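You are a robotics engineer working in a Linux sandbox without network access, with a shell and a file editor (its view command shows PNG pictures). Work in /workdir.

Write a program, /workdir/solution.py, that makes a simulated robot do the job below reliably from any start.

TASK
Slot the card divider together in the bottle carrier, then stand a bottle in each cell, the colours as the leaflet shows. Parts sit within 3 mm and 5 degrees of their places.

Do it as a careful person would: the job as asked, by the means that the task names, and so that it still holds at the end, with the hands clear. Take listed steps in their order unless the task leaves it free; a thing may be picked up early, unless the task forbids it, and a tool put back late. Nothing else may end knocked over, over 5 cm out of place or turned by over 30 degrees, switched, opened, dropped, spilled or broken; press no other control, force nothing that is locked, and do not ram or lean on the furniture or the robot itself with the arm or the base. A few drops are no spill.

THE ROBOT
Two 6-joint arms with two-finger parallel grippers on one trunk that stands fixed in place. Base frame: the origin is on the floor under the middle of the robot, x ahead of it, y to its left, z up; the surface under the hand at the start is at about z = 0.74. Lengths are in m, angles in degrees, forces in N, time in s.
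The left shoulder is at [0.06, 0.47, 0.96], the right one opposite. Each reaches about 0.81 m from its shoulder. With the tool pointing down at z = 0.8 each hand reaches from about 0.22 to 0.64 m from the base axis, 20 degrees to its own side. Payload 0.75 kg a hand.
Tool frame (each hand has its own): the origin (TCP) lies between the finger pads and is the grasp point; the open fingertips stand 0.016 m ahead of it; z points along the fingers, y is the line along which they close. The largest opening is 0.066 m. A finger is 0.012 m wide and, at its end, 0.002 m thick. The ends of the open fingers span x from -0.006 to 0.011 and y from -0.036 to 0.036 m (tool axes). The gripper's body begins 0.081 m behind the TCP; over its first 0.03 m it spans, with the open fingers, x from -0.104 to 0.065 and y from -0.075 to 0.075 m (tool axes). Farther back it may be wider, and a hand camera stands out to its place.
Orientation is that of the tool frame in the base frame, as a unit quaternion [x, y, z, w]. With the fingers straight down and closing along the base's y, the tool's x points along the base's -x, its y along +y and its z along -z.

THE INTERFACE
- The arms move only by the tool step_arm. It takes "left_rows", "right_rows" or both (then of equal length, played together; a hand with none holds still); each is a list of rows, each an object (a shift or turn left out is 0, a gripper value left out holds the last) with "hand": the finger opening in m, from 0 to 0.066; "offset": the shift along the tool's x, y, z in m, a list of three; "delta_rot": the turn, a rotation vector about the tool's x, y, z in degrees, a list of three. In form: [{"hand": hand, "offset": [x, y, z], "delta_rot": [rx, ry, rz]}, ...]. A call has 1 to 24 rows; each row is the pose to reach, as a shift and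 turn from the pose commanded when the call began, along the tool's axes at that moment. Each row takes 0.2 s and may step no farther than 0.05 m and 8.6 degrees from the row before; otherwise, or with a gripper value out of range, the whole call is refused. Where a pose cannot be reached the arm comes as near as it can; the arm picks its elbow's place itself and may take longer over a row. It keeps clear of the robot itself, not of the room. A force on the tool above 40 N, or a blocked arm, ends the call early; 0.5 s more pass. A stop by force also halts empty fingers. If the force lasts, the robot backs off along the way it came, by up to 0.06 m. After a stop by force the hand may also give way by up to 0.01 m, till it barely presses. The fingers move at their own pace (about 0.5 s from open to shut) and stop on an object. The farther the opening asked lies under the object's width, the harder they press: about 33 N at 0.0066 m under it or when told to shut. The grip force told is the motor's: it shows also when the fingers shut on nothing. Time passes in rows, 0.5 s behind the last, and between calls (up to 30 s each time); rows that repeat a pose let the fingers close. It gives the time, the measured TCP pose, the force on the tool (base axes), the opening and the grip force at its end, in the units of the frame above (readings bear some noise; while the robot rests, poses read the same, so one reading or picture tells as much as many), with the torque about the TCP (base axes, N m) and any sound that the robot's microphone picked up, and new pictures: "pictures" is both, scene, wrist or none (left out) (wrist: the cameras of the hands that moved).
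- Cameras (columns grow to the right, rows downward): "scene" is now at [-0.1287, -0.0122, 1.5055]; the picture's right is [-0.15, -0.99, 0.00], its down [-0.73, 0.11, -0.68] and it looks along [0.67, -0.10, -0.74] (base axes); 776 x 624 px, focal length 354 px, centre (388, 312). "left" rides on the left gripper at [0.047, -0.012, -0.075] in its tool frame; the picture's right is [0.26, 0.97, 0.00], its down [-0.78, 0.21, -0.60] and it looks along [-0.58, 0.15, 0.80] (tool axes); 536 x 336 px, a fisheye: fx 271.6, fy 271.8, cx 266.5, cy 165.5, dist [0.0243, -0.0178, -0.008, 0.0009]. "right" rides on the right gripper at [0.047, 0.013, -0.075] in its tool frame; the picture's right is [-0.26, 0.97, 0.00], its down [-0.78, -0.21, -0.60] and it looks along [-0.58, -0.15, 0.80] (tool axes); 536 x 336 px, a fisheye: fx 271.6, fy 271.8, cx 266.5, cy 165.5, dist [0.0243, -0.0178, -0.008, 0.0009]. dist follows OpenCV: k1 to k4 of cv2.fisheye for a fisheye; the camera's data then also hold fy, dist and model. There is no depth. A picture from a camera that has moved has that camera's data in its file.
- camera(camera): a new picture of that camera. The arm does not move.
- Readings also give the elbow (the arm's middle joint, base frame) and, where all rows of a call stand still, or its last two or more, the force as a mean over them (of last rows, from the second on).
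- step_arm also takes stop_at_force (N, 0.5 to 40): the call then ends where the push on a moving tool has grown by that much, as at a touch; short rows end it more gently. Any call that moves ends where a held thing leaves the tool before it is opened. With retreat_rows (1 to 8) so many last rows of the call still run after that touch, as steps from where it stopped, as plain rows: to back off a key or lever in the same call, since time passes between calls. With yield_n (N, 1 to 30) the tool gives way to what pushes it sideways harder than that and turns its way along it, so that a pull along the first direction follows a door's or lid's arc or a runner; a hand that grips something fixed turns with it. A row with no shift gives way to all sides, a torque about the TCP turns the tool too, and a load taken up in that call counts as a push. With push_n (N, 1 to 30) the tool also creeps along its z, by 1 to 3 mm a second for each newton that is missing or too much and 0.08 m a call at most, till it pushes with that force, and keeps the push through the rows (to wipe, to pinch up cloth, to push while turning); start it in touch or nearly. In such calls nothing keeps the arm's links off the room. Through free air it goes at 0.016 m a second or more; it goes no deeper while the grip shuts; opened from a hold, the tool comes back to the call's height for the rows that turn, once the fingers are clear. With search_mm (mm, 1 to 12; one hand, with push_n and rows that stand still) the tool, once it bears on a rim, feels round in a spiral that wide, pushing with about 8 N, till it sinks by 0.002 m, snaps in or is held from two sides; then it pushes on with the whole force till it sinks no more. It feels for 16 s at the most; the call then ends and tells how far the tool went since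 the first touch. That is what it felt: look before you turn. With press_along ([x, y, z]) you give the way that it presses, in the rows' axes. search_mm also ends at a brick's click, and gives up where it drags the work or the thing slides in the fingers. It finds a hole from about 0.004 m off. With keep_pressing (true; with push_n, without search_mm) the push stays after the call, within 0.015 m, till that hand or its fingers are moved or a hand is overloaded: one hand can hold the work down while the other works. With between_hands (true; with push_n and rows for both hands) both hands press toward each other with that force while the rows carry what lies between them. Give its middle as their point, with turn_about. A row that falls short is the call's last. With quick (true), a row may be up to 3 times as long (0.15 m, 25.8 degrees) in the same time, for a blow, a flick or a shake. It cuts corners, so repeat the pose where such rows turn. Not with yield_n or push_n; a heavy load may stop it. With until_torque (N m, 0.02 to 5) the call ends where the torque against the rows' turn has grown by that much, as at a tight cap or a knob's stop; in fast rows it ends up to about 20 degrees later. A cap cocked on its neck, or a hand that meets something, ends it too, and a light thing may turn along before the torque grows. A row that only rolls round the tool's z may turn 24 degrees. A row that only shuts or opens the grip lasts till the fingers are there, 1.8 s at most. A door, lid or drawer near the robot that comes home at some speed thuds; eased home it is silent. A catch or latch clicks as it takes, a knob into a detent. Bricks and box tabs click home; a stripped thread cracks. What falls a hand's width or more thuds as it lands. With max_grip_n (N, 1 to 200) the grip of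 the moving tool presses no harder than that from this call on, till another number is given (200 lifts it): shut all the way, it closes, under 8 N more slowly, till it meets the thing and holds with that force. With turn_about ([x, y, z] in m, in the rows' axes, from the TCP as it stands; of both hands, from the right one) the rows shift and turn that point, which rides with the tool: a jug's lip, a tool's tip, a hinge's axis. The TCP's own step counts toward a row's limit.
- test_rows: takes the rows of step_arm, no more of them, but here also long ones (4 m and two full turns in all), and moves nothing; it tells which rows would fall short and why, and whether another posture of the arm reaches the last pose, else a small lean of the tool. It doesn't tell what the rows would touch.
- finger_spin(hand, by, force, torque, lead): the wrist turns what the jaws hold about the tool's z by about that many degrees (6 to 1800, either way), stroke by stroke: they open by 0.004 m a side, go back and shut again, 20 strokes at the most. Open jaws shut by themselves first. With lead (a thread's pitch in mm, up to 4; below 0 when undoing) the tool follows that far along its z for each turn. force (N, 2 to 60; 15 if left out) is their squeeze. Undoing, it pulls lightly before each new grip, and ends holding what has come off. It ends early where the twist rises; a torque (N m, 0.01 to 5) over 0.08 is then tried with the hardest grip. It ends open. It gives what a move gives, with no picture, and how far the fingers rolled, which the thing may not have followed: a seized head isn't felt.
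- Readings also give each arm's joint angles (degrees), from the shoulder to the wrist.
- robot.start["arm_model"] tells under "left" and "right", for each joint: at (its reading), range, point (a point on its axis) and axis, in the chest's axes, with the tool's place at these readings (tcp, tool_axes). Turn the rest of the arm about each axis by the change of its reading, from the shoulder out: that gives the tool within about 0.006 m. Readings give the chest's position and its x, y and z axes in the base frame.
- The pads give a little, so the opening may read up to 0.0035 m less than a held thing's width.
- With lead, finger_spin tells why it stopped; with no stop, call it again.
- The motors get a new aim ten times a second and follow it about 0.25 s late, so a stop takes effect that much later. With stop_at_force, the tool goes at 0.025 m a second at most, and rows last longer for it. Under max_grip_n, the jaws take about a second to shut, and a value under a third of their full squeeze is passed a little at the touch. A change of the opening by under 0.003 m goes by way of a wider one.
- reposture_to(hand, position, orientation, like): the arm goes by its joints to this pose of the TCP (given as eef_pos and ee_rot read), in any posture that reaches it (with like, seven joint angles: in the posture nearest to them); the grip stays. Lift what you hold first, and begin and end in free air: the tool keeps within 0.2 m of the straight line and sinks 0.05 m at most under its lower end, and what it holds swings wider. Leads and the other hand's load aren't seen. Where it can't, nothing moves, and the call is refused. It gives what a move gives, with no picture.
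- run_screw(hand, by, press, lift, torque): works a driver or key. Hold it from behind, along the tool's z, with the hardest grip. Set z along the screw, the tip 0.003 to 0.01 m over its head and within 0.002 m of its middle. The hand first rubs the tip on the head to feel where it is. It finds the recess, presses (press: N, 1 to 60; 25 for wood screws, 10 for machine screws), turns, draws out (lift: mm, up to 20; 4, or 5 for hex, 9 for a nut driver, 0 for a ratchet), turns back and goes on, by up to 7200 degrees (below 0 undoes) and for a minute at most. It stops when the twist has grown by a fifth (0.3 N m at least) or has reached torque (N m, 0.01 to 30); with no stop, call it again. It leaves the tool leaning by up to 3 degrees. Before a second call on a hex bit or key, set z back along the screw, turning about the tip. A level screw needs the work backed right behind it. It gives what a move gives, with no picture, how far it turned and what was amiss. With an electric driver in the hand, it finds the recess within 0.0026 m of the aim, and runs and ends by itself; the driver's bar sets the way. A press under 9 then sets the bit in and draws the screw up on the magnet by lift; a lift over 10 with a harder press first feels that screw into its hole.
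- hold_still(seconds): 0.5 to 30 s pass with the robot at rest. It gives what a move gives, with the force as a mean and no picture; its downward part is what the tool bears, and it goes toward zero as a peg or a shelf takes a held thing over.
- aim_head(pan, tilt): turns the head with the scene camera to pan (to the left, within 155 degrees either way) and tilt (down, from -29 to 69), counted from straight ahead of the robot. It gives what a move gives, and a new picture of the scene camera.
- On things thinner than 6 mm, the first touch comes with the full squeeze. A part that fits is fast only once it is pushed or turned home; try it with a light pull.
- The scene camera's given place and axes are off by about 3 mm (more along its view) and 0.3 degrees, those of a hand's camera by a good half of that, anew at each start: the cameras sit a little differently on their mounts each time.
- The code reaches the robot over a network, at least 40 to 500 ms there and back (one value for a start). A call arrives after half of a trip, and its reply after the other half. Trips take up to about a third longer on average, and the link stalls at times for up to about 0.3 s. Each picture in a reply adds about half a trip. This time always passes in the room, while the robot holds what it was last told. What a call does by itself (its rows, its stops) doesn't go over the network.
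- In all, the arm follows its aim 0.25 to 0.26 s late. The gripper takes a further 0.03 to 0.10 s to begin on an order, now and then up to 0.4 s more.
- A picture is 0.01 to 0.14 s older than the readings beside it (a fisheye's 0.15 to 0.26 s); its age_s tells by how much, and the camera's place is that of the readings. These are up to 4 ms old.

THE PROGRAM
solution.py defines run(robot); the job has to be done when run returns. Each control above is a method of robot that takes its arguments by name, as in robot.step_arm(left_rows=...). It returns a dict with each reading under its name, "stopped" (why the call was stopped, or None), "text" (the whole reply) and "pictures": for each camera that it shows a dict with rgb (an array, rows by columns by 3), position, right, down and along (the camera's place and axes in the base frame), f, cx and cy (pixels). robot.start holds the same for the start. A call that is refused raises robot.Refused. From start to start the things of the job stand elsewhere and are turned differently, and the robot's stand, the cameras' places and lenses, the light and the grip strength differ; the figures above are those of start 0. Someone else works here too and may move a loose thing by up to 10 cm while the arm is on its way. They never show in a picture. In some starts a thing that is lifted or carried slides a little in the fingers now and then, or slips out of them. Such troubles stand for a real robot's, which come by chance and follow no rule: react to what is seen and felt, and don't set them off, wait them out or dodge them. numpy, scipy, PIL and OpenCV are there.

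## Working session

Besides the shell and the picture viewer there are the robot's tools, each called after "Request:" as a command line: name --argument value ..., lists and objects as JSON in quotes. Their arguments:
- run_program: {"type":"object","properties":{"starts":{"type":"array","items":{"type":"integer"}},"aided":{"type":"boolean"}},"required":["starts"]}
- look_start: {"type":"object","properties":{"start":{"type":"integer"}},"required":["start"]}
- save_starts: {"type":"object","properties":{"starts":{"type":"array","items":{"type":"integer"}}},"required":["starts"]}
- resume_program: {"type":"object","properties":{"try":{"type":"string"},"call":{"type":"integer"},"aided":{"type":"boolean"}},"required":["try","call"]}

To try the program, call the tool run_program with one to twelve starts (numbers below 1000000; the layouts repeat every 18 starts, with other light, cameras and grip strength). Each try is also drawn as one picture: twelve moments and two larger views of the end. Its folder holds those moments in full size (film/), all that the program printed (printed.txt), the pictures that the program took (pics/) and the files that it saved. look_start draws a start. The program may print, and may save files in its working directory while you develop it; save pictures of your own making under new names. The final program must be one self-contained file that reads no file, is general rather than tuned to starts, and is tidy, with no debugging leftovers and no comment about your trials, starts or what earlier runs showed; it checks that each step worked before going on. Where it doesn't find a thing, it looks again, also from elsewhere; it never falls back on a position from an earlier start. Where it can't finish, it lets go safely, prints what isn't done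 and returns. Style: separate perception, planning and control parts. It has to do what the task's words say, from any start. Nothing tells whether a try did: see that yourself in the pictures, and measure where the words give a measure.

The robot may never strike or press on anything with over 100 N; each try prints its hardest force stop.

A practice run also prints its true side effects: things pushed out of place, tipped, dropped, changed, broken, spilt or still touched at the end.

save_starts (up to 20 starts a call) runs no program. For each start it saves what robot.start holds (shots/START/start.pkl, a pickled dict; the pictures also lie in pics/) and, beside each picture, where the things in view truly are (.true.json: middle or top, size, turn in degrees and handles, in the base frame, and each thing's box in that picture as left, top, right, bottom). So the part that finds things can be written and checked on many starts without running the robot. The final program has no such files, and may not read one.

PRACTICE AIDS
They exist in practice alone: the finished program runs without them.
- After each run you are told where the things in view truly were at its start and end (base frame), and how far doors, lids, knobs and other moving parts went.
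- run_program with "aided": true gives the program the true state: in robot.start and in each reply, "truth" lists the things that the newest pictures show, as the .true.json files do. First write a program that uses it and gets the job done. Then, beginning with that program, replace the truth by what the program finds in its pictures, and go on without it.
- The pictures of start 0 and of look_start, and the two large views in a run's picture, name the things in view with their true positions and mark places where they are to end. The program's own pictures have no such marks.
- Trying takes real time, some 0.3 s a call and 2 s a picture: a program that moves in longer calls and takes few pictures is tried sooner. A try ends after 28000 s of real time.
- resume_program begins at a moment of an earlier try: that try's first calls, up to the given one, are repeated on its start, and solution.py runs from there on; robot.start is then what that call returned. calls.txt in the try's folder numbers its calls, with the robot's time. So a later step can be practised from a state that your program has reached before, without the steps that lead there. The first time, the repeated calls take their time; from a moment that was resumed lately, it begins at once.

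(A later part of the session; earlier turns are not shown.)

```bash
cd /workdir && ls && cat dev/x/r419.py && cat dev/x/resumed.py && diff -r /tmp/src_032 src
```

```text
dev
pics
runs
shots
solution.py
src
start0
_fc = Job.find_carrier
def _find(job):
    _fc(job); t = job.table
    if not t.seated:
        for p in t.places[:4]: p.part = Thing(p.kind, t.in_carrier(p.offset))
        job.surveys = 1
Job.find_carrier = _find
MOST_TROUBLES = 3
_run5 = run
def run(robot):
    for s in SIDES: robot.start.setdefault("pictures", {})[s] = robot.camera(camera=s)["pictures"][s]
    _run5(robot)
diff -r /tmp/src_032/b_shapes.py src/b_shapes.py
43a44,52
> # The robot's own platform and the feet of its arms.
> FURNITURE = [(pose([-0.13, 0, 0.785]), np.array([0.3, 0.7, 0.045]), 0),
>              *((pose([0.06, y, 0.83]), np.full(3, 0.06), 0.06) for y in (-0.47, 0.47))]
> 
> 
> def solids_among(things):
>     return FURNITURE + [solid for thing in things for solid in thing.solids()]
> 
> 
diff -r /tmp/src_032/c_fit.py src/c_fit.py
12,13c12,13
< # Clear glass has no tint, but the thick foot of a bottle shows as a dark line.
< CHANNELS = [*TINTS, "dark line"]
---
> # Clear glass has no tint, but its edges show as dark lines, and it greys what is behind it.
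> CHANNELS = [*TINTS, "dark line", "clear"]
79c79
<     """Which points are hidden from the eye by the things or the balls."""
---
>     """Which points are hidden from the eye by the things, the furniture or the balls."""
82c82
<     for T, half, _ in (solid for thing in things for solid in thing.solids()):
---
>     for T, half, _ in solids_among(things):
108,110c108,111
<         lines = cv2.morphologyEx(np.log(self.colours.mean(2) + 0.12), cv2.MORPH_BLACKHAT,
<                                  cv2.getStructuringElement(cv2.MORPH_ELLIPSE, (7, 7)))
<         self.channels = np.array([*(self.colours @ np.float32(tint) for tint in TINTS.values()), 0.7 * lines])
---
>         shade = np.log(self.colours.mean(2) + 0.12)
>         lines = 0.7 * cv2.morphologyEx(shade, cv2.MORPH_BLACKHAT, cv2.getStructuringElement(cv2.MORPH_ELLIPSE, (7, 7)))
>         self.channels = np.array([*(self.colours @ np.float32(tint) for tint in TINTS.values()),
>                                   lines, lines - 0.5 * np.abs(shade + 0.2)])
154c155
<     cap, glass = ("bright", "dark line") if clear else (thing.colour + " cap", thing.colour)
---
>     cap, glass = "bright" if clear else thing.colour + " cap", thing.colour
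diff -r /tmp/src_032/d_survey.py src/d_survey.py
9c9
< LEAST_LIKENESS_DROPPED = {"bottle": 0.45, "long": 0.56, "short": 0.56}
---
> LEAST_LIKENESS_DROPPED = {"bottle": 0.47, "long": 0.56, "short": 0.56}
diff -r /tmp/src_032/e_plan.py src/e_plan.py
9,11d8
< # The robot's own platform and the feet of its arms.
< FURNITURE = [(pose([-0.13, 0, 0.785]), np.array([0.3, 0.7, 0.045]), 0),
<              *((pose([0.06, y, 0.83]), np.full(3, 0.06), 0.06) for y in (-0.47, 0.47))]
24c21
<         self.solids = FURNITURE + [solid for thing in things for solid in thing.solids()]
---
>         self.solids = solids_among(things)
```

View /workdir/dev/ends.png

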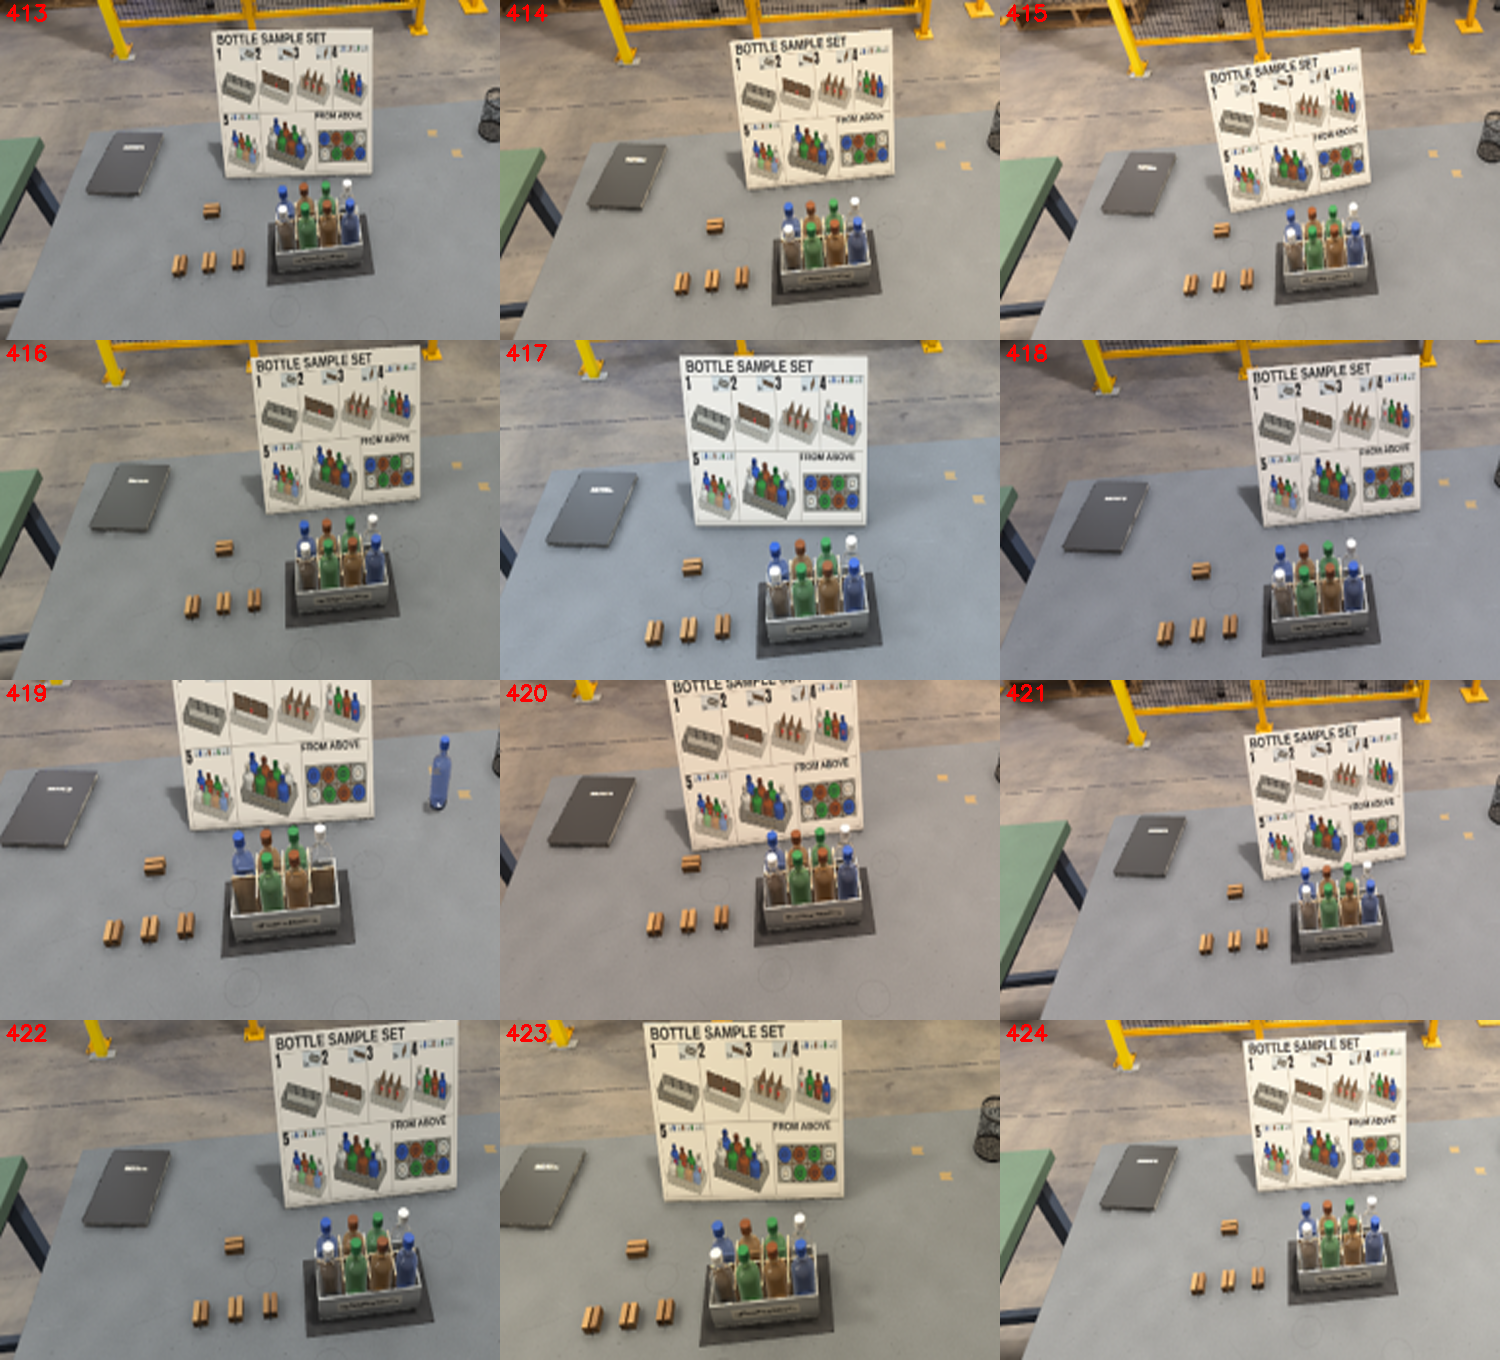

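Request:
resume_program --try "033_start419" --call 582 --aided true

```text
start 419: the program ran to its end; ended at 1383 s after 175 calls; force stops 0; side effects: none; picture: runs/034_start419/film.png
truly, at the start (base frame, m): long divider strip middle [0.69, 0.33, 0.781], turned -90.0 degrees; short divider strip middle [0.55, 0.25, 0.781], turned 0.0 degrees; short divider strip middle [0.55, 0.32, 0.781], turned 0.0 degrees; short divider strip middle [0.55, 0.39, 0.781], turned 0.0 degrees; miniature bottle middle [0.42, -0.082, 0.809], turned 140.0 degrees; miniature bottle middle [0.716, -0.059, 0.809], turned -24.0 degrees; miniature bottle middle [0.618, -0.307, 0.809], turned 81.0 degrees; miniature bottle middle [0.471, -0.24, 0.809], turned -164.0 degrees; miniature bottle middle [0.526, -0.149, 0.809], turned -125.0 degrees; miniature bottle middle [0.392, -0.191, 0.809], turned 89.0 degrees; miniature bottle middle [0.481, -0.422, 0.809], turned 13.0 degrees; miniature bottle middle [0.794, -0.309, 0.809], turned -161.0 degrees; bottle carrier middle [0.565, 0.05, 0.769], turned -90.0 degrees
truly, at the end (base frame, m): long divider strip middle [0.565, 0.051, 0.787], turned -90.0 degrees; short divider strip middle [0.566, 0.05, 0.787], turned 0.0 degrees; short divider strip middle [0.566, 0.001, 0.787], turned 0.0 degrees; short divider strip middle [0.566, 0.1, 0.787], turned 0.0 degrees; miniature bottle middle [0.591, -0.025, 0.815], turned 67.0 degrees; miniature bottle middle [0.218, -0.421, 0.762], turned 25.0 degrees; miniature bottle middle [0.591, 0.025, 0.815], turned 67.0 degrees; miniature bottle middle [0.541, 0.074, 0.815], turned -143.0 degrees; miniature bottle middle [0.59, 0.076, 0.815], turned -123.0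 degrees; miniature bottle middle [0.541, 0.026, 0.815], turned 145.0 degrees; miniature bottle middle [0.592, 0.126, 0.815], turned 124.0 degrees; miniature bottle middle [0.794, -0.309, 0.809], turned -161.0 degrees
Trouble: the right arm stopped: out of reach.
Trouble: the right arm stopped: out of reach.
Trouble: the right arm stopped: out of reach.
Trouble: the right arm stopped: out of reach.
Not done: nothing sits in the front cell 1, front cell 4.
```

```bash
cd /workdir && ls runs/034_start419 runs/034_start419/pics | head -80; cat runs/034_start419/trace.txt | cut -c1-220 | head -150
```

```text
runs/034_start419:
calls.txt
film
film.png
log.pkl
pics
printed.txt
solution.py
trace.txt

runs/034_start419/pics:
638_left.json
638_left.png
639_right.json
639_right.png
642_scene.json
642_scene.png
643_scene.json
643_scene.png
646_right.json
646_right.png
650_right.json
650_right.png
653_right.json
653_right.png
656_right.json
656_right.png
659_right.json
659_right.png
662_right.json
662_right.png
665_right.json
665_right.png
668_right.json
668_right.png
672_right.json
672_right.png
676_left.json
676_left.png
679_left.json
679_left.png
683_left.json
683_left.png
687_left.json
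687_left.png
690_left.json
690_left.png
693_left.json
693_left.png
696_left.json
696_left.png
699_left.json
699_left.png
705_right.json
705_right.png
711_scene.json
711_scene.png
712_scene.json
712_scene.png
715_right.json
715_right.png
719_right.json
719_right.png
722_right.json
722_right.png
725_right.json
725_right.png
729_left.json
729_left.png
732_left.json
732_left.png
735_left.json
735_left.png
741_right.json
741_right.png
747_scene.json
747_scene.png
748_scene.json
748_scene.png
751_right.json
[5 1010s]     mv r 24 [ 573.2  -66.3 1030. ] e [ 1.1 -0.9 -2.  -0.4  0.1  0.1] F [-5.0, -3.1, 0.1] q [ 26.  37.  62.  60.  50. 104.]
[7 1012s]   look True carrier [0.79] true[0.566, 0.05]-90 off[-5.1 -0.4  0.5] | mat [0.98]  moved [-4.7 -1.3  5.9  0.3 -1.7  1.4]
[9 1019s]     mv r 29 [343.8 -10.3 946.9] e [-0.4  1.2 -0.7  0.1  0.2 -0.2] F [-2.4, -6.9, -0.9] q [ 70.  45.  49. -35.  92.  13.]
[11 1020s]   look True carrier [0.96] true[0.566, 0.05]-90 off[-5.1 -0.4  0.5] | mat [0.97]  moved [-0.6 -2.5 -3.3 -0.7  1.1 -0.3]
[12 1023s]     mv r 9 [ 449.7 -145.6  947.6] e [ 1.3 -0.2 -2.3 -0.1 -0.  -0.2] F [3.2, 3.6, -1.3] q [ 47.  16.  99. -30.  37. -37.]
[14 1024s]   look True carrier [0.93] true[0.566, 0.05]-90 off[-5.1 -0.4  0.5] | mat [0.97]  moved [ 1.1 -0.8  1.3  0.1 -0.1  0.1]
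[15 1028s]     mv r 16 [ 461.9  -21.7 1038.2] e [-0.9  0.6 -1.7 -0.   0.  -0.1] F [-2.6, -4.2, -0.8] q [ 60.  25.  81. -66.  43. -95.]
[17 1029s]   look True carrier [0.88] true[0.566, 0.05]-90 off[-5.1 -0.4  0.5] | mat [0.97]  moved [-1.3  0.6  0.2  0.  -0.   0.2]
[18 1034s]     mv r 20 [ 526.5 -113.4  924.9] e [ 0.5 -0.9  0.  -0.2 -0.3  0.2] F [-7.1, -3.3, -0.6] q [ 34.  48.  43.  11.  81. -55.]
[20 1036s]   look True carrier [0.84] true[0.566, 0.05]-90 off[-5.1 -0.4  0.5] | mat [0.97]  moved [ 1.2 -0.1  0.5  0.   0.   0. ]
[21 1039s]     mv r 13 [ 316.8 -128.8 1051. ] e [ 0.3  0.1  0.6 -0.  -0.  -0.2] F [1.8, 4.6, 1.9] q [ 65.  14.  77. -26.  90. -83.]
[23 1040s]   look True carrier [0.83] true[0.566, 0.05]-90 off[-5.2 -0.8  0.5] | mat [0.97]  moved [-0.3 -0.3 -0.1 -0.   0.  -0. ] [-0.1 -0.5  0.   0.   0.  -0. ]
[24 1044s]     mv r 13 [ 559.8 -159.6 1001.7] e [-0.5 -0.1  2.4 -0.1  0.1 -0.4] F [-0.4, 0.4, 0.7] q [  33.   19.   89.   -7.   22. -170.]
[26 1045s]   look True carrier [0.7] true[0.566, 0.05]-90 off[-5.  -1.2  0.5] | mat [0.97]  moved [ 0.3 -0.2  0.1  0.1 -0.  -0. ] [ 0.2 -0.4  0.   0.   0.   0. ]
[27 1050s]     mv r 23 [ 512.6 -486.5 1029.3] e [ 1.   0.6 -3.5 -0.2  0.3 -0. ] F [-3.6, 0.4, -1.6] q [  3.  22.  67. -11.  94. -70.]
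[29 1052s]   look True carrier [0.82]  | mat [0.91]  moved [ 1.8  0.4  0.6  0.2 -0.  -0.1] [-0.4 -0.1  0.   0.   0.  -0. ]
[30 1056s]     mv r 16 [ 362.7 -440.4 1051. ] e [ 1.9 -0.4 -0.7 -0.2 -0.   0.1] F [2.7, 1.2, 1.7] q [  14.  -24.  119.  -15.   62. -145.]
[32 1057s]   look True carrier [0.95]  | mat [0.95]  moved [ 0.3 -0.2 -0.  -0.   0.  -0. ] [-0.  -0.1  0.   0.   0.   0. ]
[33 1060s]     mv r 9 [ 308.2 -561.  1075.3] e [-0.5  0.6 -1.5  0.   0.  -0.1] F [-2.5, 0.2, -2.4] q [ -20.  -20.  108.    0.   88. -145.]
[34 1064s]     mv l 17 [519.  250.8 954.3] e [-0.4 -0.3 -0.1 -0.1  0.   0.1] F [-3.6, 0.9, -1.1] q [-20.  28.  72. -15.  75.  73.]
[36 1065s]   look True carrier [0.88] true[0.566, 0.05]-90 off[-5.4 -1.4  0.5] | mat [0.98]  moved [-6.8 -2.6  0.6  2.  -1.   1. ]
[37 1070s]     mv l 20 [ 463.4  119.3 1038.4] e [-0.5  0.3  0.   0.4 -0.2 -0.3] F [1.8, -2.1, -1.1] q [-51.  10. 102.  70.  34.  94.]
[39 1072s]   look True carrier [0.89] true[0.566, 0.05]-90 off[-5.4 -1.4  0.5] | mat [0.97]  moved [-2.1 -1.2 -0.   0.6 -0.3  0.6]
[41 1083s]     mv l 47 [595.3 133.5 985.5] e [-0.6 -0.5  0.6  0.1  0.1 -0.3] F [-4.4, 0.9, -0.6] q [-15.  51.  44. -65.  75. -92.]
[43 1084s]   look True carrier [0.78] true[0.566, 0.05]-90 off[-5.4 -1.4  0.5] | mat [0.87]  moved [-0.5 -1.   0.   0.1 -0.3 -0.4]
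[45 1092s]     mv l 28 [335.4  51.6 944.7] e [ 0.9  0.2 -0.4  0.1 -0.1  0. ] F [-2.2, 4.7, -0.3] q [-67.  40.  58.  30.  96. -21.]
[47 1093s]   look True carrier [0.96] true[0.566, 0.05]-90 off[-5.4 -1.4  0.5] | mat [0.86]  moved [-0.3  0.7 -2.   0.2  0.4  0. ]
[48 1095s]     mv l 5 [343.6 109.  944.9] e [-0.1 -0.7  1.1 -0.1 -0.1  0.2] F [1.6, -4.1, -1.0] q [-64.  24.  86.  34.  77. -14.]
[50 1096s]   look True carrier [0.94] true[0.566, 0.05]-90 off[-5.4 -1.4  0.5] | mat [0.97]  moved [ 0.2 -0.2 -0.6  0.   0.   0.1]
[51 1099s]     mv l 13 [ 269.8  366.5 1027.5] e [-0.3  0.3  0.2  0.1 -0.2  0.1] F [2.1, -1.0, 1.4] q [-26. -15. 113.   1.  93.  20.]
[53 1100s]   look True carrier [0.89]  | mat [0.96]  moved [1.1 0.4 0.3 0.1 0.  0.1] [ 0.   0.5 -0.   0.   0.   0.1]
[54 1104s]     mv l 12 [ 511.5  416.2 1027.6] e [-1.1 -0.3  0.1  0.  -0.1 -0. ] F [-4.2, 0.5, -1.9] q [-9. 25. 62.  7. 98. 68.]
[56 1105s]   look True carrier [0.81]  | mat [0.87]  moved [ 0.9 -0.3  0.1 -0.  -0.1  0.1] [-0.2  0.6  0.   0.   0.  -0. ]
[57 1109s]     mv l 15 [ 527.6   92.  1001.9] e [ 0.4  0.2  2.7 -0.3 -0.1 -0. ] F [-3.3, 4.7, 0.3] q [-52.  50.  35.  47.  88. 100.]
[59 1110s]   look True carrier [0.81] true[0.566, 0.05]-90 off[-5.2 -1.   0.5] | mat [0.76]  moved [ 0.   0.1 -0.9  0.   0.1  0.1] [ 0.3 -0.6  0.   0.   0.  -0. ]
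[59 1110s]   look True leaflet [0.78, 0.78, 0.82, 0.96]  moved [ 1.3  1.   0.   0.   0.  -0.2]
[59 1110s] LEAFLET ['clear', 'green', 'amber', 'blue', 'blue', 'amber', 'green', 'clear']
[59 1110s] PARTS 4.6s 17
[59 1110s]     blue bottle [ 793.5 -311. ] err[ 4.7 -1.  -0.5] lean 0.0/0
[59 1110s] PLAN 1.6s ('clear bottle', array([ 188.8, -359.4,  761.9]), None, [('right', 78, 6.3), ('left', 35, 0.3)])
[60 1132s]     mv l 24 [ 299.5  562.6 1073.8] e [ 1.5 -2.  -0.3 -0.   0.1 -0.4] F [2.8, 1.1, 0.6] q [ 19. -20. 108.   0.  88. 100.]
[62 1140s]     mv r 31 [ 213.7 -410.8  933.1] e [ 2.3 -1.  -0.1  0.2  0.   0.2] F [1.4, -0.5, 1.7] q [ 12. -15. 135.   7.  81.  81.]
[64 1141s]   look True clear bottle [0.67] err[ 1.5 -1.9 -0.4] lean 90.0/90 moved [-0.1  0.1 -0.7  0.  -0.1  0. ] [-0.9 -0.7  0.2 -0.  -0.  -0.5]
[65 1143s] !! Trouble: the right arm stopped: out of reach.
[67 1146s]     mv r 7 [ 213.8 -412.2  932. ] e [-4.   0.  -2.6 -0.   0.8  0. ] F [-0.1, -0.3, -1.8] q [ 12. -15. 136.   7.  81.  81.]
[69 1150s]     mv r 11 [ 308.5 -560.9 1074.7] e [-0.4  0.4 -0.9 -0.1  0.3 -0.1] F [0.6, 0.0, -2.9] q [-20. -20. 108.  -0.  88.  81.]
[71 1151s]   look True carrier [0.97]  | long strip [0.75] err[ 1.5 -0.  -0.5] lean 0.0/0 | short strip [0.7] err[ 0.5  1.  -0.5] lean 0.0/0 | short strip [0.5] err[ 1.1 -0.  -0.5] lean 0.0/0 | short strip [0.61] err[-0.
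[72 1156s]     mv r 23 [ 223.1 -201.7 1028.9] e [ 0.8 -0.3 -0.  -0.   0.2 -0.2] F [-1.6, -2.9, -2.6] q [57. -1. 98.  1. 92. 15.]
[74 1158s]   look True carrier [0.95]  | mat [0.96]  moved [ 0.  -0.1 -0.  -0.   0.  -0. ] [-0.2 -0.6  0.   0.   0.   0. ]
[76 1164s]     mv r 26 [ 630.8 -247.3 1001.7] e [-1.6 -1.1 -1.7 -0.3 -0.1  0.2] F [-4.2, -1.3, -0.1] q [ 11.  32.  69.  46.  52. 112.]
[78 1165s]   look True carrier [0.97] true[0.566, 0.05]-90 off[-4.4 -1.5  0.5] | mat [0.96]  moved [ 0.3  0.1  0.1  0.  -0.1 -0.1] [ 0.5 -0.9  0.   0.   0.  -0.1]
[79 1169s]     mv r 12 [ 644.3 -506.7 1056.4] e [-0.2 -0.7 -1.3 -0.1 -0.   0.2] F [-0.7, 0.5, -2.0] q [-11.  27.  60.  24.  65. 136.]
[81 1170s]   look True carrier [0.96]  | mat [0.96]  moved [ 0.2  0.2  0.2  0.1  0.  -0. ] [ 0.1 -0.2  0.   0.   0.  -0. ]
[82 1174s]     mv r 13 [ 374.  -510.6 1056.3] e [ 0.2 -0.  -0.6 -0.2  0.1 -0. ] F [1.9, -1.7, 1.5] q [-18. -28. 125.  23.  52. 139.]
[84 1175s]   look True carrier [0.91]  | mat [0.95]  moved [ 0.3 -0.2  0.6  0.1  0.  -0. ] [-0.6 -0.3  0.   0.   0.  -0. ]
[85 1177s]     mv r 7 [ 309.  -560.9 1075.7] e [-0.6 -1.3 -1.1 -0.1  0.1 -0.3] F [-2.0, 1.3, -2.1] q [-20. -20. 108.  -0.  88. 140.]
[86 1181s]     mv l 17 [ 479.2  272.9 1050.2] e [ 1.2  0.9 -0.5  0.1  0.  -0. ] F [-2.2, 1.3, -1.6] q [-28.   7.  86.  11.  66. 150.]
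[88 1182s]   look True carrier [0.97] true[0.566, 0.05]-90 off[-5.3 -0.8  0.5] | mat [0.96]  moved [ 0.   0.1 -0.2  0.1  0.1  0. ] [-0.4  1.1  0.   0.   0.  -0. ]
[89 1184s]     mv l 7 [ 604.5  268.  1056.1] e [-0.5  0.5 -0.8 -0.1  0.   0.1] F [-5.1, 2.9, -2.6] q [-29.  36.  46.  29.  80. 122.]
[91 1186s]   look True carrier [0.89] true[0.566, 0.05]-90 off[-4.9 -0.8  0.5] | mat [0.97]  moved [ 0.1 -0.3 -0.  -0.  -0.   0. ] [ 0.4  0.1 -0.   0.   0.  -0. ]
[92 1189s]     mv l 11 [ 603.9   52.4 1002. ] e [ 0.9 -1.  -0.9  0.1  0.2  0. ] F [-0.9, 0.8, 0.0] q [-38.  41.  52.   8.  38. 168.]
[94 1190s]   look True carrier [0.98] true[0.566, 0.05]-90 off[-5.  -0.7  0.5] | mat [0.98]  moved [-0.2  0.4 -0.7  0.1  0.1 -0.1] [-0.1  0.1  0.   0.   0.   0. ]
[94 1190s] PARTS 2.2s 7
[94 1190s]     blue bottle [ 793.5 -311. ] err[ 4.5 -1.4 -0.5] lean 0.0/0
[94 1190s] PLAN 2.4s ('clear bottle', array([ 189. , -360.7,  761.7]), None, [('right', 78, 6.4), ('left', 35, 0.3)])
[96 1212s]     mv l 26 [ 299.8  562.6 1073.6] e [ 0.6  1.   1.1 -0.2 -0.2  0.1] F [2.1, 0.9, 1.2] q [ 20. -20. 108.  -0.  88. 155.]
[97 1216s]     mv r 16 [ 214.3 -411.9  932.9] e [-0.1  0.5  0.1 -0.3  0.1  0.1] F [1.3, 0.0, 1.5] q [ 13. -15. 135.   7.  81.  82.]
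[99 1217s]   look True clear bottle [0.62] err[ 1.9 -1.9 -0.5] lean 90.0/90 moved [-0.2 -0.1 -0.9  0.  -0.   0. ] [-1.   0.6  0.3 -0.  -0.  -0.9]
[100 1219s] !! Trouble: the right arm stopped: out of reach.
[102 1222s]     mv r 7 [ 212.3 -410.9  932. ] e [-1.8 -1.8 -3.1 -0.2  0.9  0.3] F [-1.3, -0.1, -2.3] q [ 12. -15. 136.   7.  81.  82.]
[104 1226s]     mv r 11 [ 309.1 -561.2 1074.7] e [-0.9 -1.1 -1.  -0.1  0.5  0.3] F [0.2, 0.9, -2.1] q [-20. -20. 108.  -0.  88.  81.]
[106 1227s]   look True carrier [0.97]  | long strip [0.74] err[ 1.3 -0.3 -0.5] lean 0.0/0 | short strip [0.7] err[ 0.3  0.7 -0.5] lean 0.0/0 | short strip [0.5] err[ 0.9 -0.3 -0.5] lean 0.0/0 | short strip [0.6] err[-0.
[107 1232s]     mv r 23 [ 249.2 -112.2 1028.9] e [-1.4  1.1 -1.1  0.   0.1 -0.2] F [-2.4, -4.6, -0.5] q [61. 17. 75.  2. 98. 19.]
[109 1234s]   look True carrier [0.97] true[0.566, 0.05]-90 off[-4.9 -0.7  0.5] | mat [0.97]  moved [ 0.1 -0.1  0.1 -0.  -0.  -0. ] [-0.2 -0.7  0.   0.   0.  -0.1]
[111 1240s]     mv r 25 [ 660.9 -193.7  987.5] e [-1.8  0.2  0.  -0.2  0.   0. ] F [-7.0, -1.2, -0.3] q [ 11.  50.  46.  60.  64. 100.]
[113 1241s]   look True carrier [0.97] true[0.566, 0.05]-90 off[-4.5 -1.3  0.5] | mat [0.96]  moved [ 0.2 -0.   0.1  0.  -0.  -0. ] [ 0.4 -0.6  0.   0.   0.  -0.1]
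[114 1245s]     mv r 12 [ 657.3 -452.2 1049.5] e [-0.8 -1.3 -1.5 -0.1 -0.2 -0.2] F [7.1, -0.7, 0.8] q [-12.  38.  49.  47.  77. 107.]
[116 1246s]   look True carrier [0.77]  | mat [0.96]  moved [-0.  0.  0.  0.  0. -0.] [0.4 0.  0.  0.  0.  0.1]
[117 1249s]     mv r 12 [ 400.1 -421.1 1056.3] e [-1.  -0.3 -0.2 -0.1  0.1  0.1] F [3.2, -0.6, 1.2] q [  6. -25. 123.   7.  45. 169.]
[119 1250s]   look True carrier [0.93]  | mat [0.96]  moved [ 0.2 -0.1  0.   0.   0.  -0. ] [-0.8 -0.2  0.   0.   0.   0.1]
[120 1253s]     mv r 9 [ 309.  -561.  1075.5] e [-0.2  0.5 -0.3  0.   0.3  0.1] F [-2.7, 1.1, -3.0] q [-20. -20. 108.  -0.  88. 155.]
[121 1256s]     mv l 10 [ 407.7  437.4 1027.3] e [ 1.1  0.4  2.1 -0.1 -0.1 -0.1] F [-3.6, 1.2, -1.3] q [-9.  1. 95.  7. 86. 81.]
[123 1257s]   look True carrier [0.97]  | mat [0.96]  moved [ 0.5 -0.   0.1 -0.  -0.   0.1] [-0.2  1.  -0.   0.   0.  -0.1]
[125 1265s]     mv l 33 [ 658.8  375.1 1001.9] e [ 0.2 -0.4 -0.   0.1 -0.  -0.1] F [-4.9, -0.1, -1.1] q [   5.   39.   55.  -50.   68. -102.]
[127 1266s]   look True carrier [0.96] true[0.566, 0.05]-90 off[-4.9 -0.2  0.5] | mat [0.95]  moved [ 0.   0.1 -0.2  0.1 -0.   0. ] [ 0.3  0.2  0.   0.   0.  -0. ]
[128 1269s]     mv l 9 [662.2 180.7 988.5] e [ 0.4 -1.  -2.2  0.3 -0.2 -0. ] F [-6.8, 1.3, -0.9] q [ -11.   55.   36.  -62.   67. -101.]
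[130 1270s]   look True carrier [0.94] true[0.566, 0.05]-90 off[-5.  -0.7  0.5] | mat [0.98]  moved [ 0.1  0.2 -0.1  0.1  0.  -0. ] [-0.1 -0.6  0.   0.   0.   0. ]
[130 1270s] PARTS 2.2s 7
[130 1270s]     blue bottle [ 793.5 -311. ] err[ 4.4 -1.3 -0.5] lean 0.0/0
[130 1270s] PLAN 2.6s ('clear bottle', array([ 189.4, -359.4,  762.2]), None, [('right', 78, 6.1), ('left', 35, 0.3)])
[131 1291s]     mv l 23 [ 300.1  562.7 1073.8] e [-0.2  1.3  0.5 -0.1  0.2  0. ] F [3.2, 0.8, 1.2] q [  20.  -20.  108.   -0.   88. -101.]
[132 1295s]     mv r 18 [ 214.3 -410.8  933.4] e [ 0.3 -0.3  0.2 -0.1  0.1 -0.2] F [1.5, -1.1, 1.9] q [ 12. -15. 135.   7.  81.  82.]
[134 1296s]   look True clear bottle [0.63] err[ 1.8 -1.8 -0. ] lean 90.0/90 moved [-0.1  0.  -0.7  0.  -0.   0. ] [-1.  -0.5  0.3  0.   0.  -0.4]
[135 1299s] !! Trouble: the right arm stopped: out of reach.
[137 1302s]     mv r 7 [ 214.1 -411.2  932. ] e [-3.6 -0.9 -2.9  0.1  0.7  0.8] F [0.2, -0.3, -1.6] q [ 12. -15. 136.   7.  81.  81.]
[139 1305s]     mv r 11 [ 309.1 -561.  1074.9] e [-0.1 -1.8 -1.6 -0.   0.4  0.2] F [-0.1, 0.3, -1.8] q [-20. -20. 108.  -0.  88.  81.]
[141 1306s]   look True carrier [0.97]  | long strip [0.74] err[ 1.2 -0.3 -0.5] lean 0.0/0 | short strip [0.7] err[ 0.2  0.7 -0.5] lean 0.0/0 | short strip [0.5] err[ 0.8 -0.3 -0.5] lean 0.0/0 | short strip [0.61] err[-0
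[142 1312s]     mv r 23 [ 169.6 -160.6 1028.9] e [-0.4 -0.8 -1.2 -0.1  0.1 -0. ] F [-1.7, -4.0, -1.6] q [68.  1. 96.  3. 92. 26.]
[144 1313s]   look True carrier [0.94]  | mat [0.96]  moved [ 0.1 -0.1  0.1  0.  -0.  -0. ] [-0.3 -0.7  0.   0.   0.  -0. ]
[145 1317s]     mv r 15 [ 500.5 -249.2 1028.9] e [ 0.9 -2.3 -1.1 -0.2  0.1  0. ] F [-5.5, -2.4, -2.5] q [ 30.  36.  43.  -9. 107. -45.]
[147 1318s]   look True carrier [0.95] true[0.566, 0.05]-90 off[-5.1 -0.9  0.5] | mat [0.95]  moved [ 0.2  0.3  0.1  0.1 -0.  -0. ] [-0.1 -0.2  0.   0.   0.  -0.1]
[149 1327s]     mv r 33 [ 562.  -485.8 1001.6] e [-0.  -0.7  0.6 -0.   0.1  0.3] F [3.6, -1.8, -0.8] q [-17.  15.  96.  54.  55.  93.]
[151 1328s]   look True carrier [0.72]  | mat [0.96]  moved [ 0.1 -0.1  0.2  0.1  0.  -0. ] [-0.3 -0.1  0.   0.   0.   0.2]
[152 1331s]     mv r 12 [ 320.5 -469.4 1056.3] e [-0.7 -1.  -0.2 -0.3 -0.2  0.1] F [1.6, 0.1, 1.3] q [-10. -41. 133.  17.  54. 151.]
[154 1332s]   look True carrier [0.89]  | mat [0.95]  moved [ 0.1 -0.1  0.2  0.   0.  -0. ] [-0.1 -0.3  0.   0.   0.   0. ]
[155 1335s]     mv r 7 [ 309.3 -561.  1075.8] e [-2.7  0.2 -1.6  0.3  0.3  0.3] F [-1.6, 1.2, -2.0] q [-20. -20. 109.   0.  88. 150.]
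[156 1340s]     mv l 24 [ 247.4  293.3 1027.3] e [ 0.3 -1.8 -0.3  0.2  0.2  0.1] F [-0.6, 0.2, 0.6] q [-39. -11. 109.  -4.  93.  -8.]
[158 1341s]   look True carrier [0.96]  | mat [0.96]  moved [ 0.1  0.  -0.   0.   0.   0. ] [ 0.3  0.5  0.   0.   0.  -0.2]
[159 1345s]     mv l 12 [ 499.1  374.1 1027.3] e [0.7 1.8 1.1 0.3 0.2 0.2] F [-4.0, 1.2, -1.8] q [-15.  24.  63.   7.  99.  62.]
[161 1346s]   look True carrier [0.95] true[0.566, 0.05]-90 off[-5.1 -0.3  0.5] | mat [0.97]  moved [ 0.2 -0.2  0.  -0.  -0.   0. ] [ 0.   0.5 -0.   0.   0.  -0.1]
[162 1350s]     mv l 16 [ 505.9   68.  1049.9] e [-0.2  0.2  0.9 -0.2  0.1 -0. ] F [-3.6, 5.9, -0.9] q [-54.  39.  46.  45.  78. 109.]
[164 1351s]   look True carrier [0.98] true[0.566, 0.05]-90 off[-5.  -0.9  0.5] | mat [0.98]  moved [ 0.   0.1 -0.3  0.   0.  -0. ] [ 0.1 -0.7  0.   0.   0.  -0. ]
[164 1351s] PARTS 2.9s 7
[164 1351s]     blue bottle [ 793.5 -311. ] err[ 4.5 -1.1 -0.5] lean 0.0/0
[164 1351s] PLAN 1.7s ('clear bottle', array([ 189.2, -359.8,  761.8]), None, [('right', 78, 6.3), ('left', 35, 0.3)])
[165 1369s]     mv l 24 [ 300.3  563.  1073.9] e [ 1.4 -0.5  0.5 -0.1  0.2 -0.2] F [2.9, 0.6, 0.8] q [ 20. -20. 108.   0.  88. 109.]
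[166 1373s]     mv r 17 [ 214.2 -411.2  933. ] e [ 1.6  0.1 -0.5  0.1  0.1 -0.2] F [0.9, 0.5, 1.2] q [ 12. -15. 135.   7.  81.  81.]
[168 1374s]   look True clear bottle [0.63] err[ 2.  -1.8 -0.3] lean 90.0/90 moved [-0.2  0.  -0.9  0.  -0.   0. ] [-0.8 -0.2  0.4  0.   0.  -0.7]
[169 1376s] !! Trouble: the right arm stopped: out of reach.
[171 1379s]     mv r 7 [ 214.2 -410.3  932. ] e [-4.  -1.6 -4.8 -0.2  0.9  0.5] F [-1.0, -0.7, -2.1] q [ 12. -15. 136.   7.  81.  81.]
[173 1383s]     mv r 11 [ 309.4 -561.2 1074.8] e [-0.6 -1.9 -0.7  0.   0.2  0.1] F [-0.2, 0.6, -1.4] q [-20. -20. 108.  -0.  88.  81.]
[173 1383s] !! Not done: nothing sits in the front cell 1, front cell 4.
[173 1383s] END cpu 77.101093528
```

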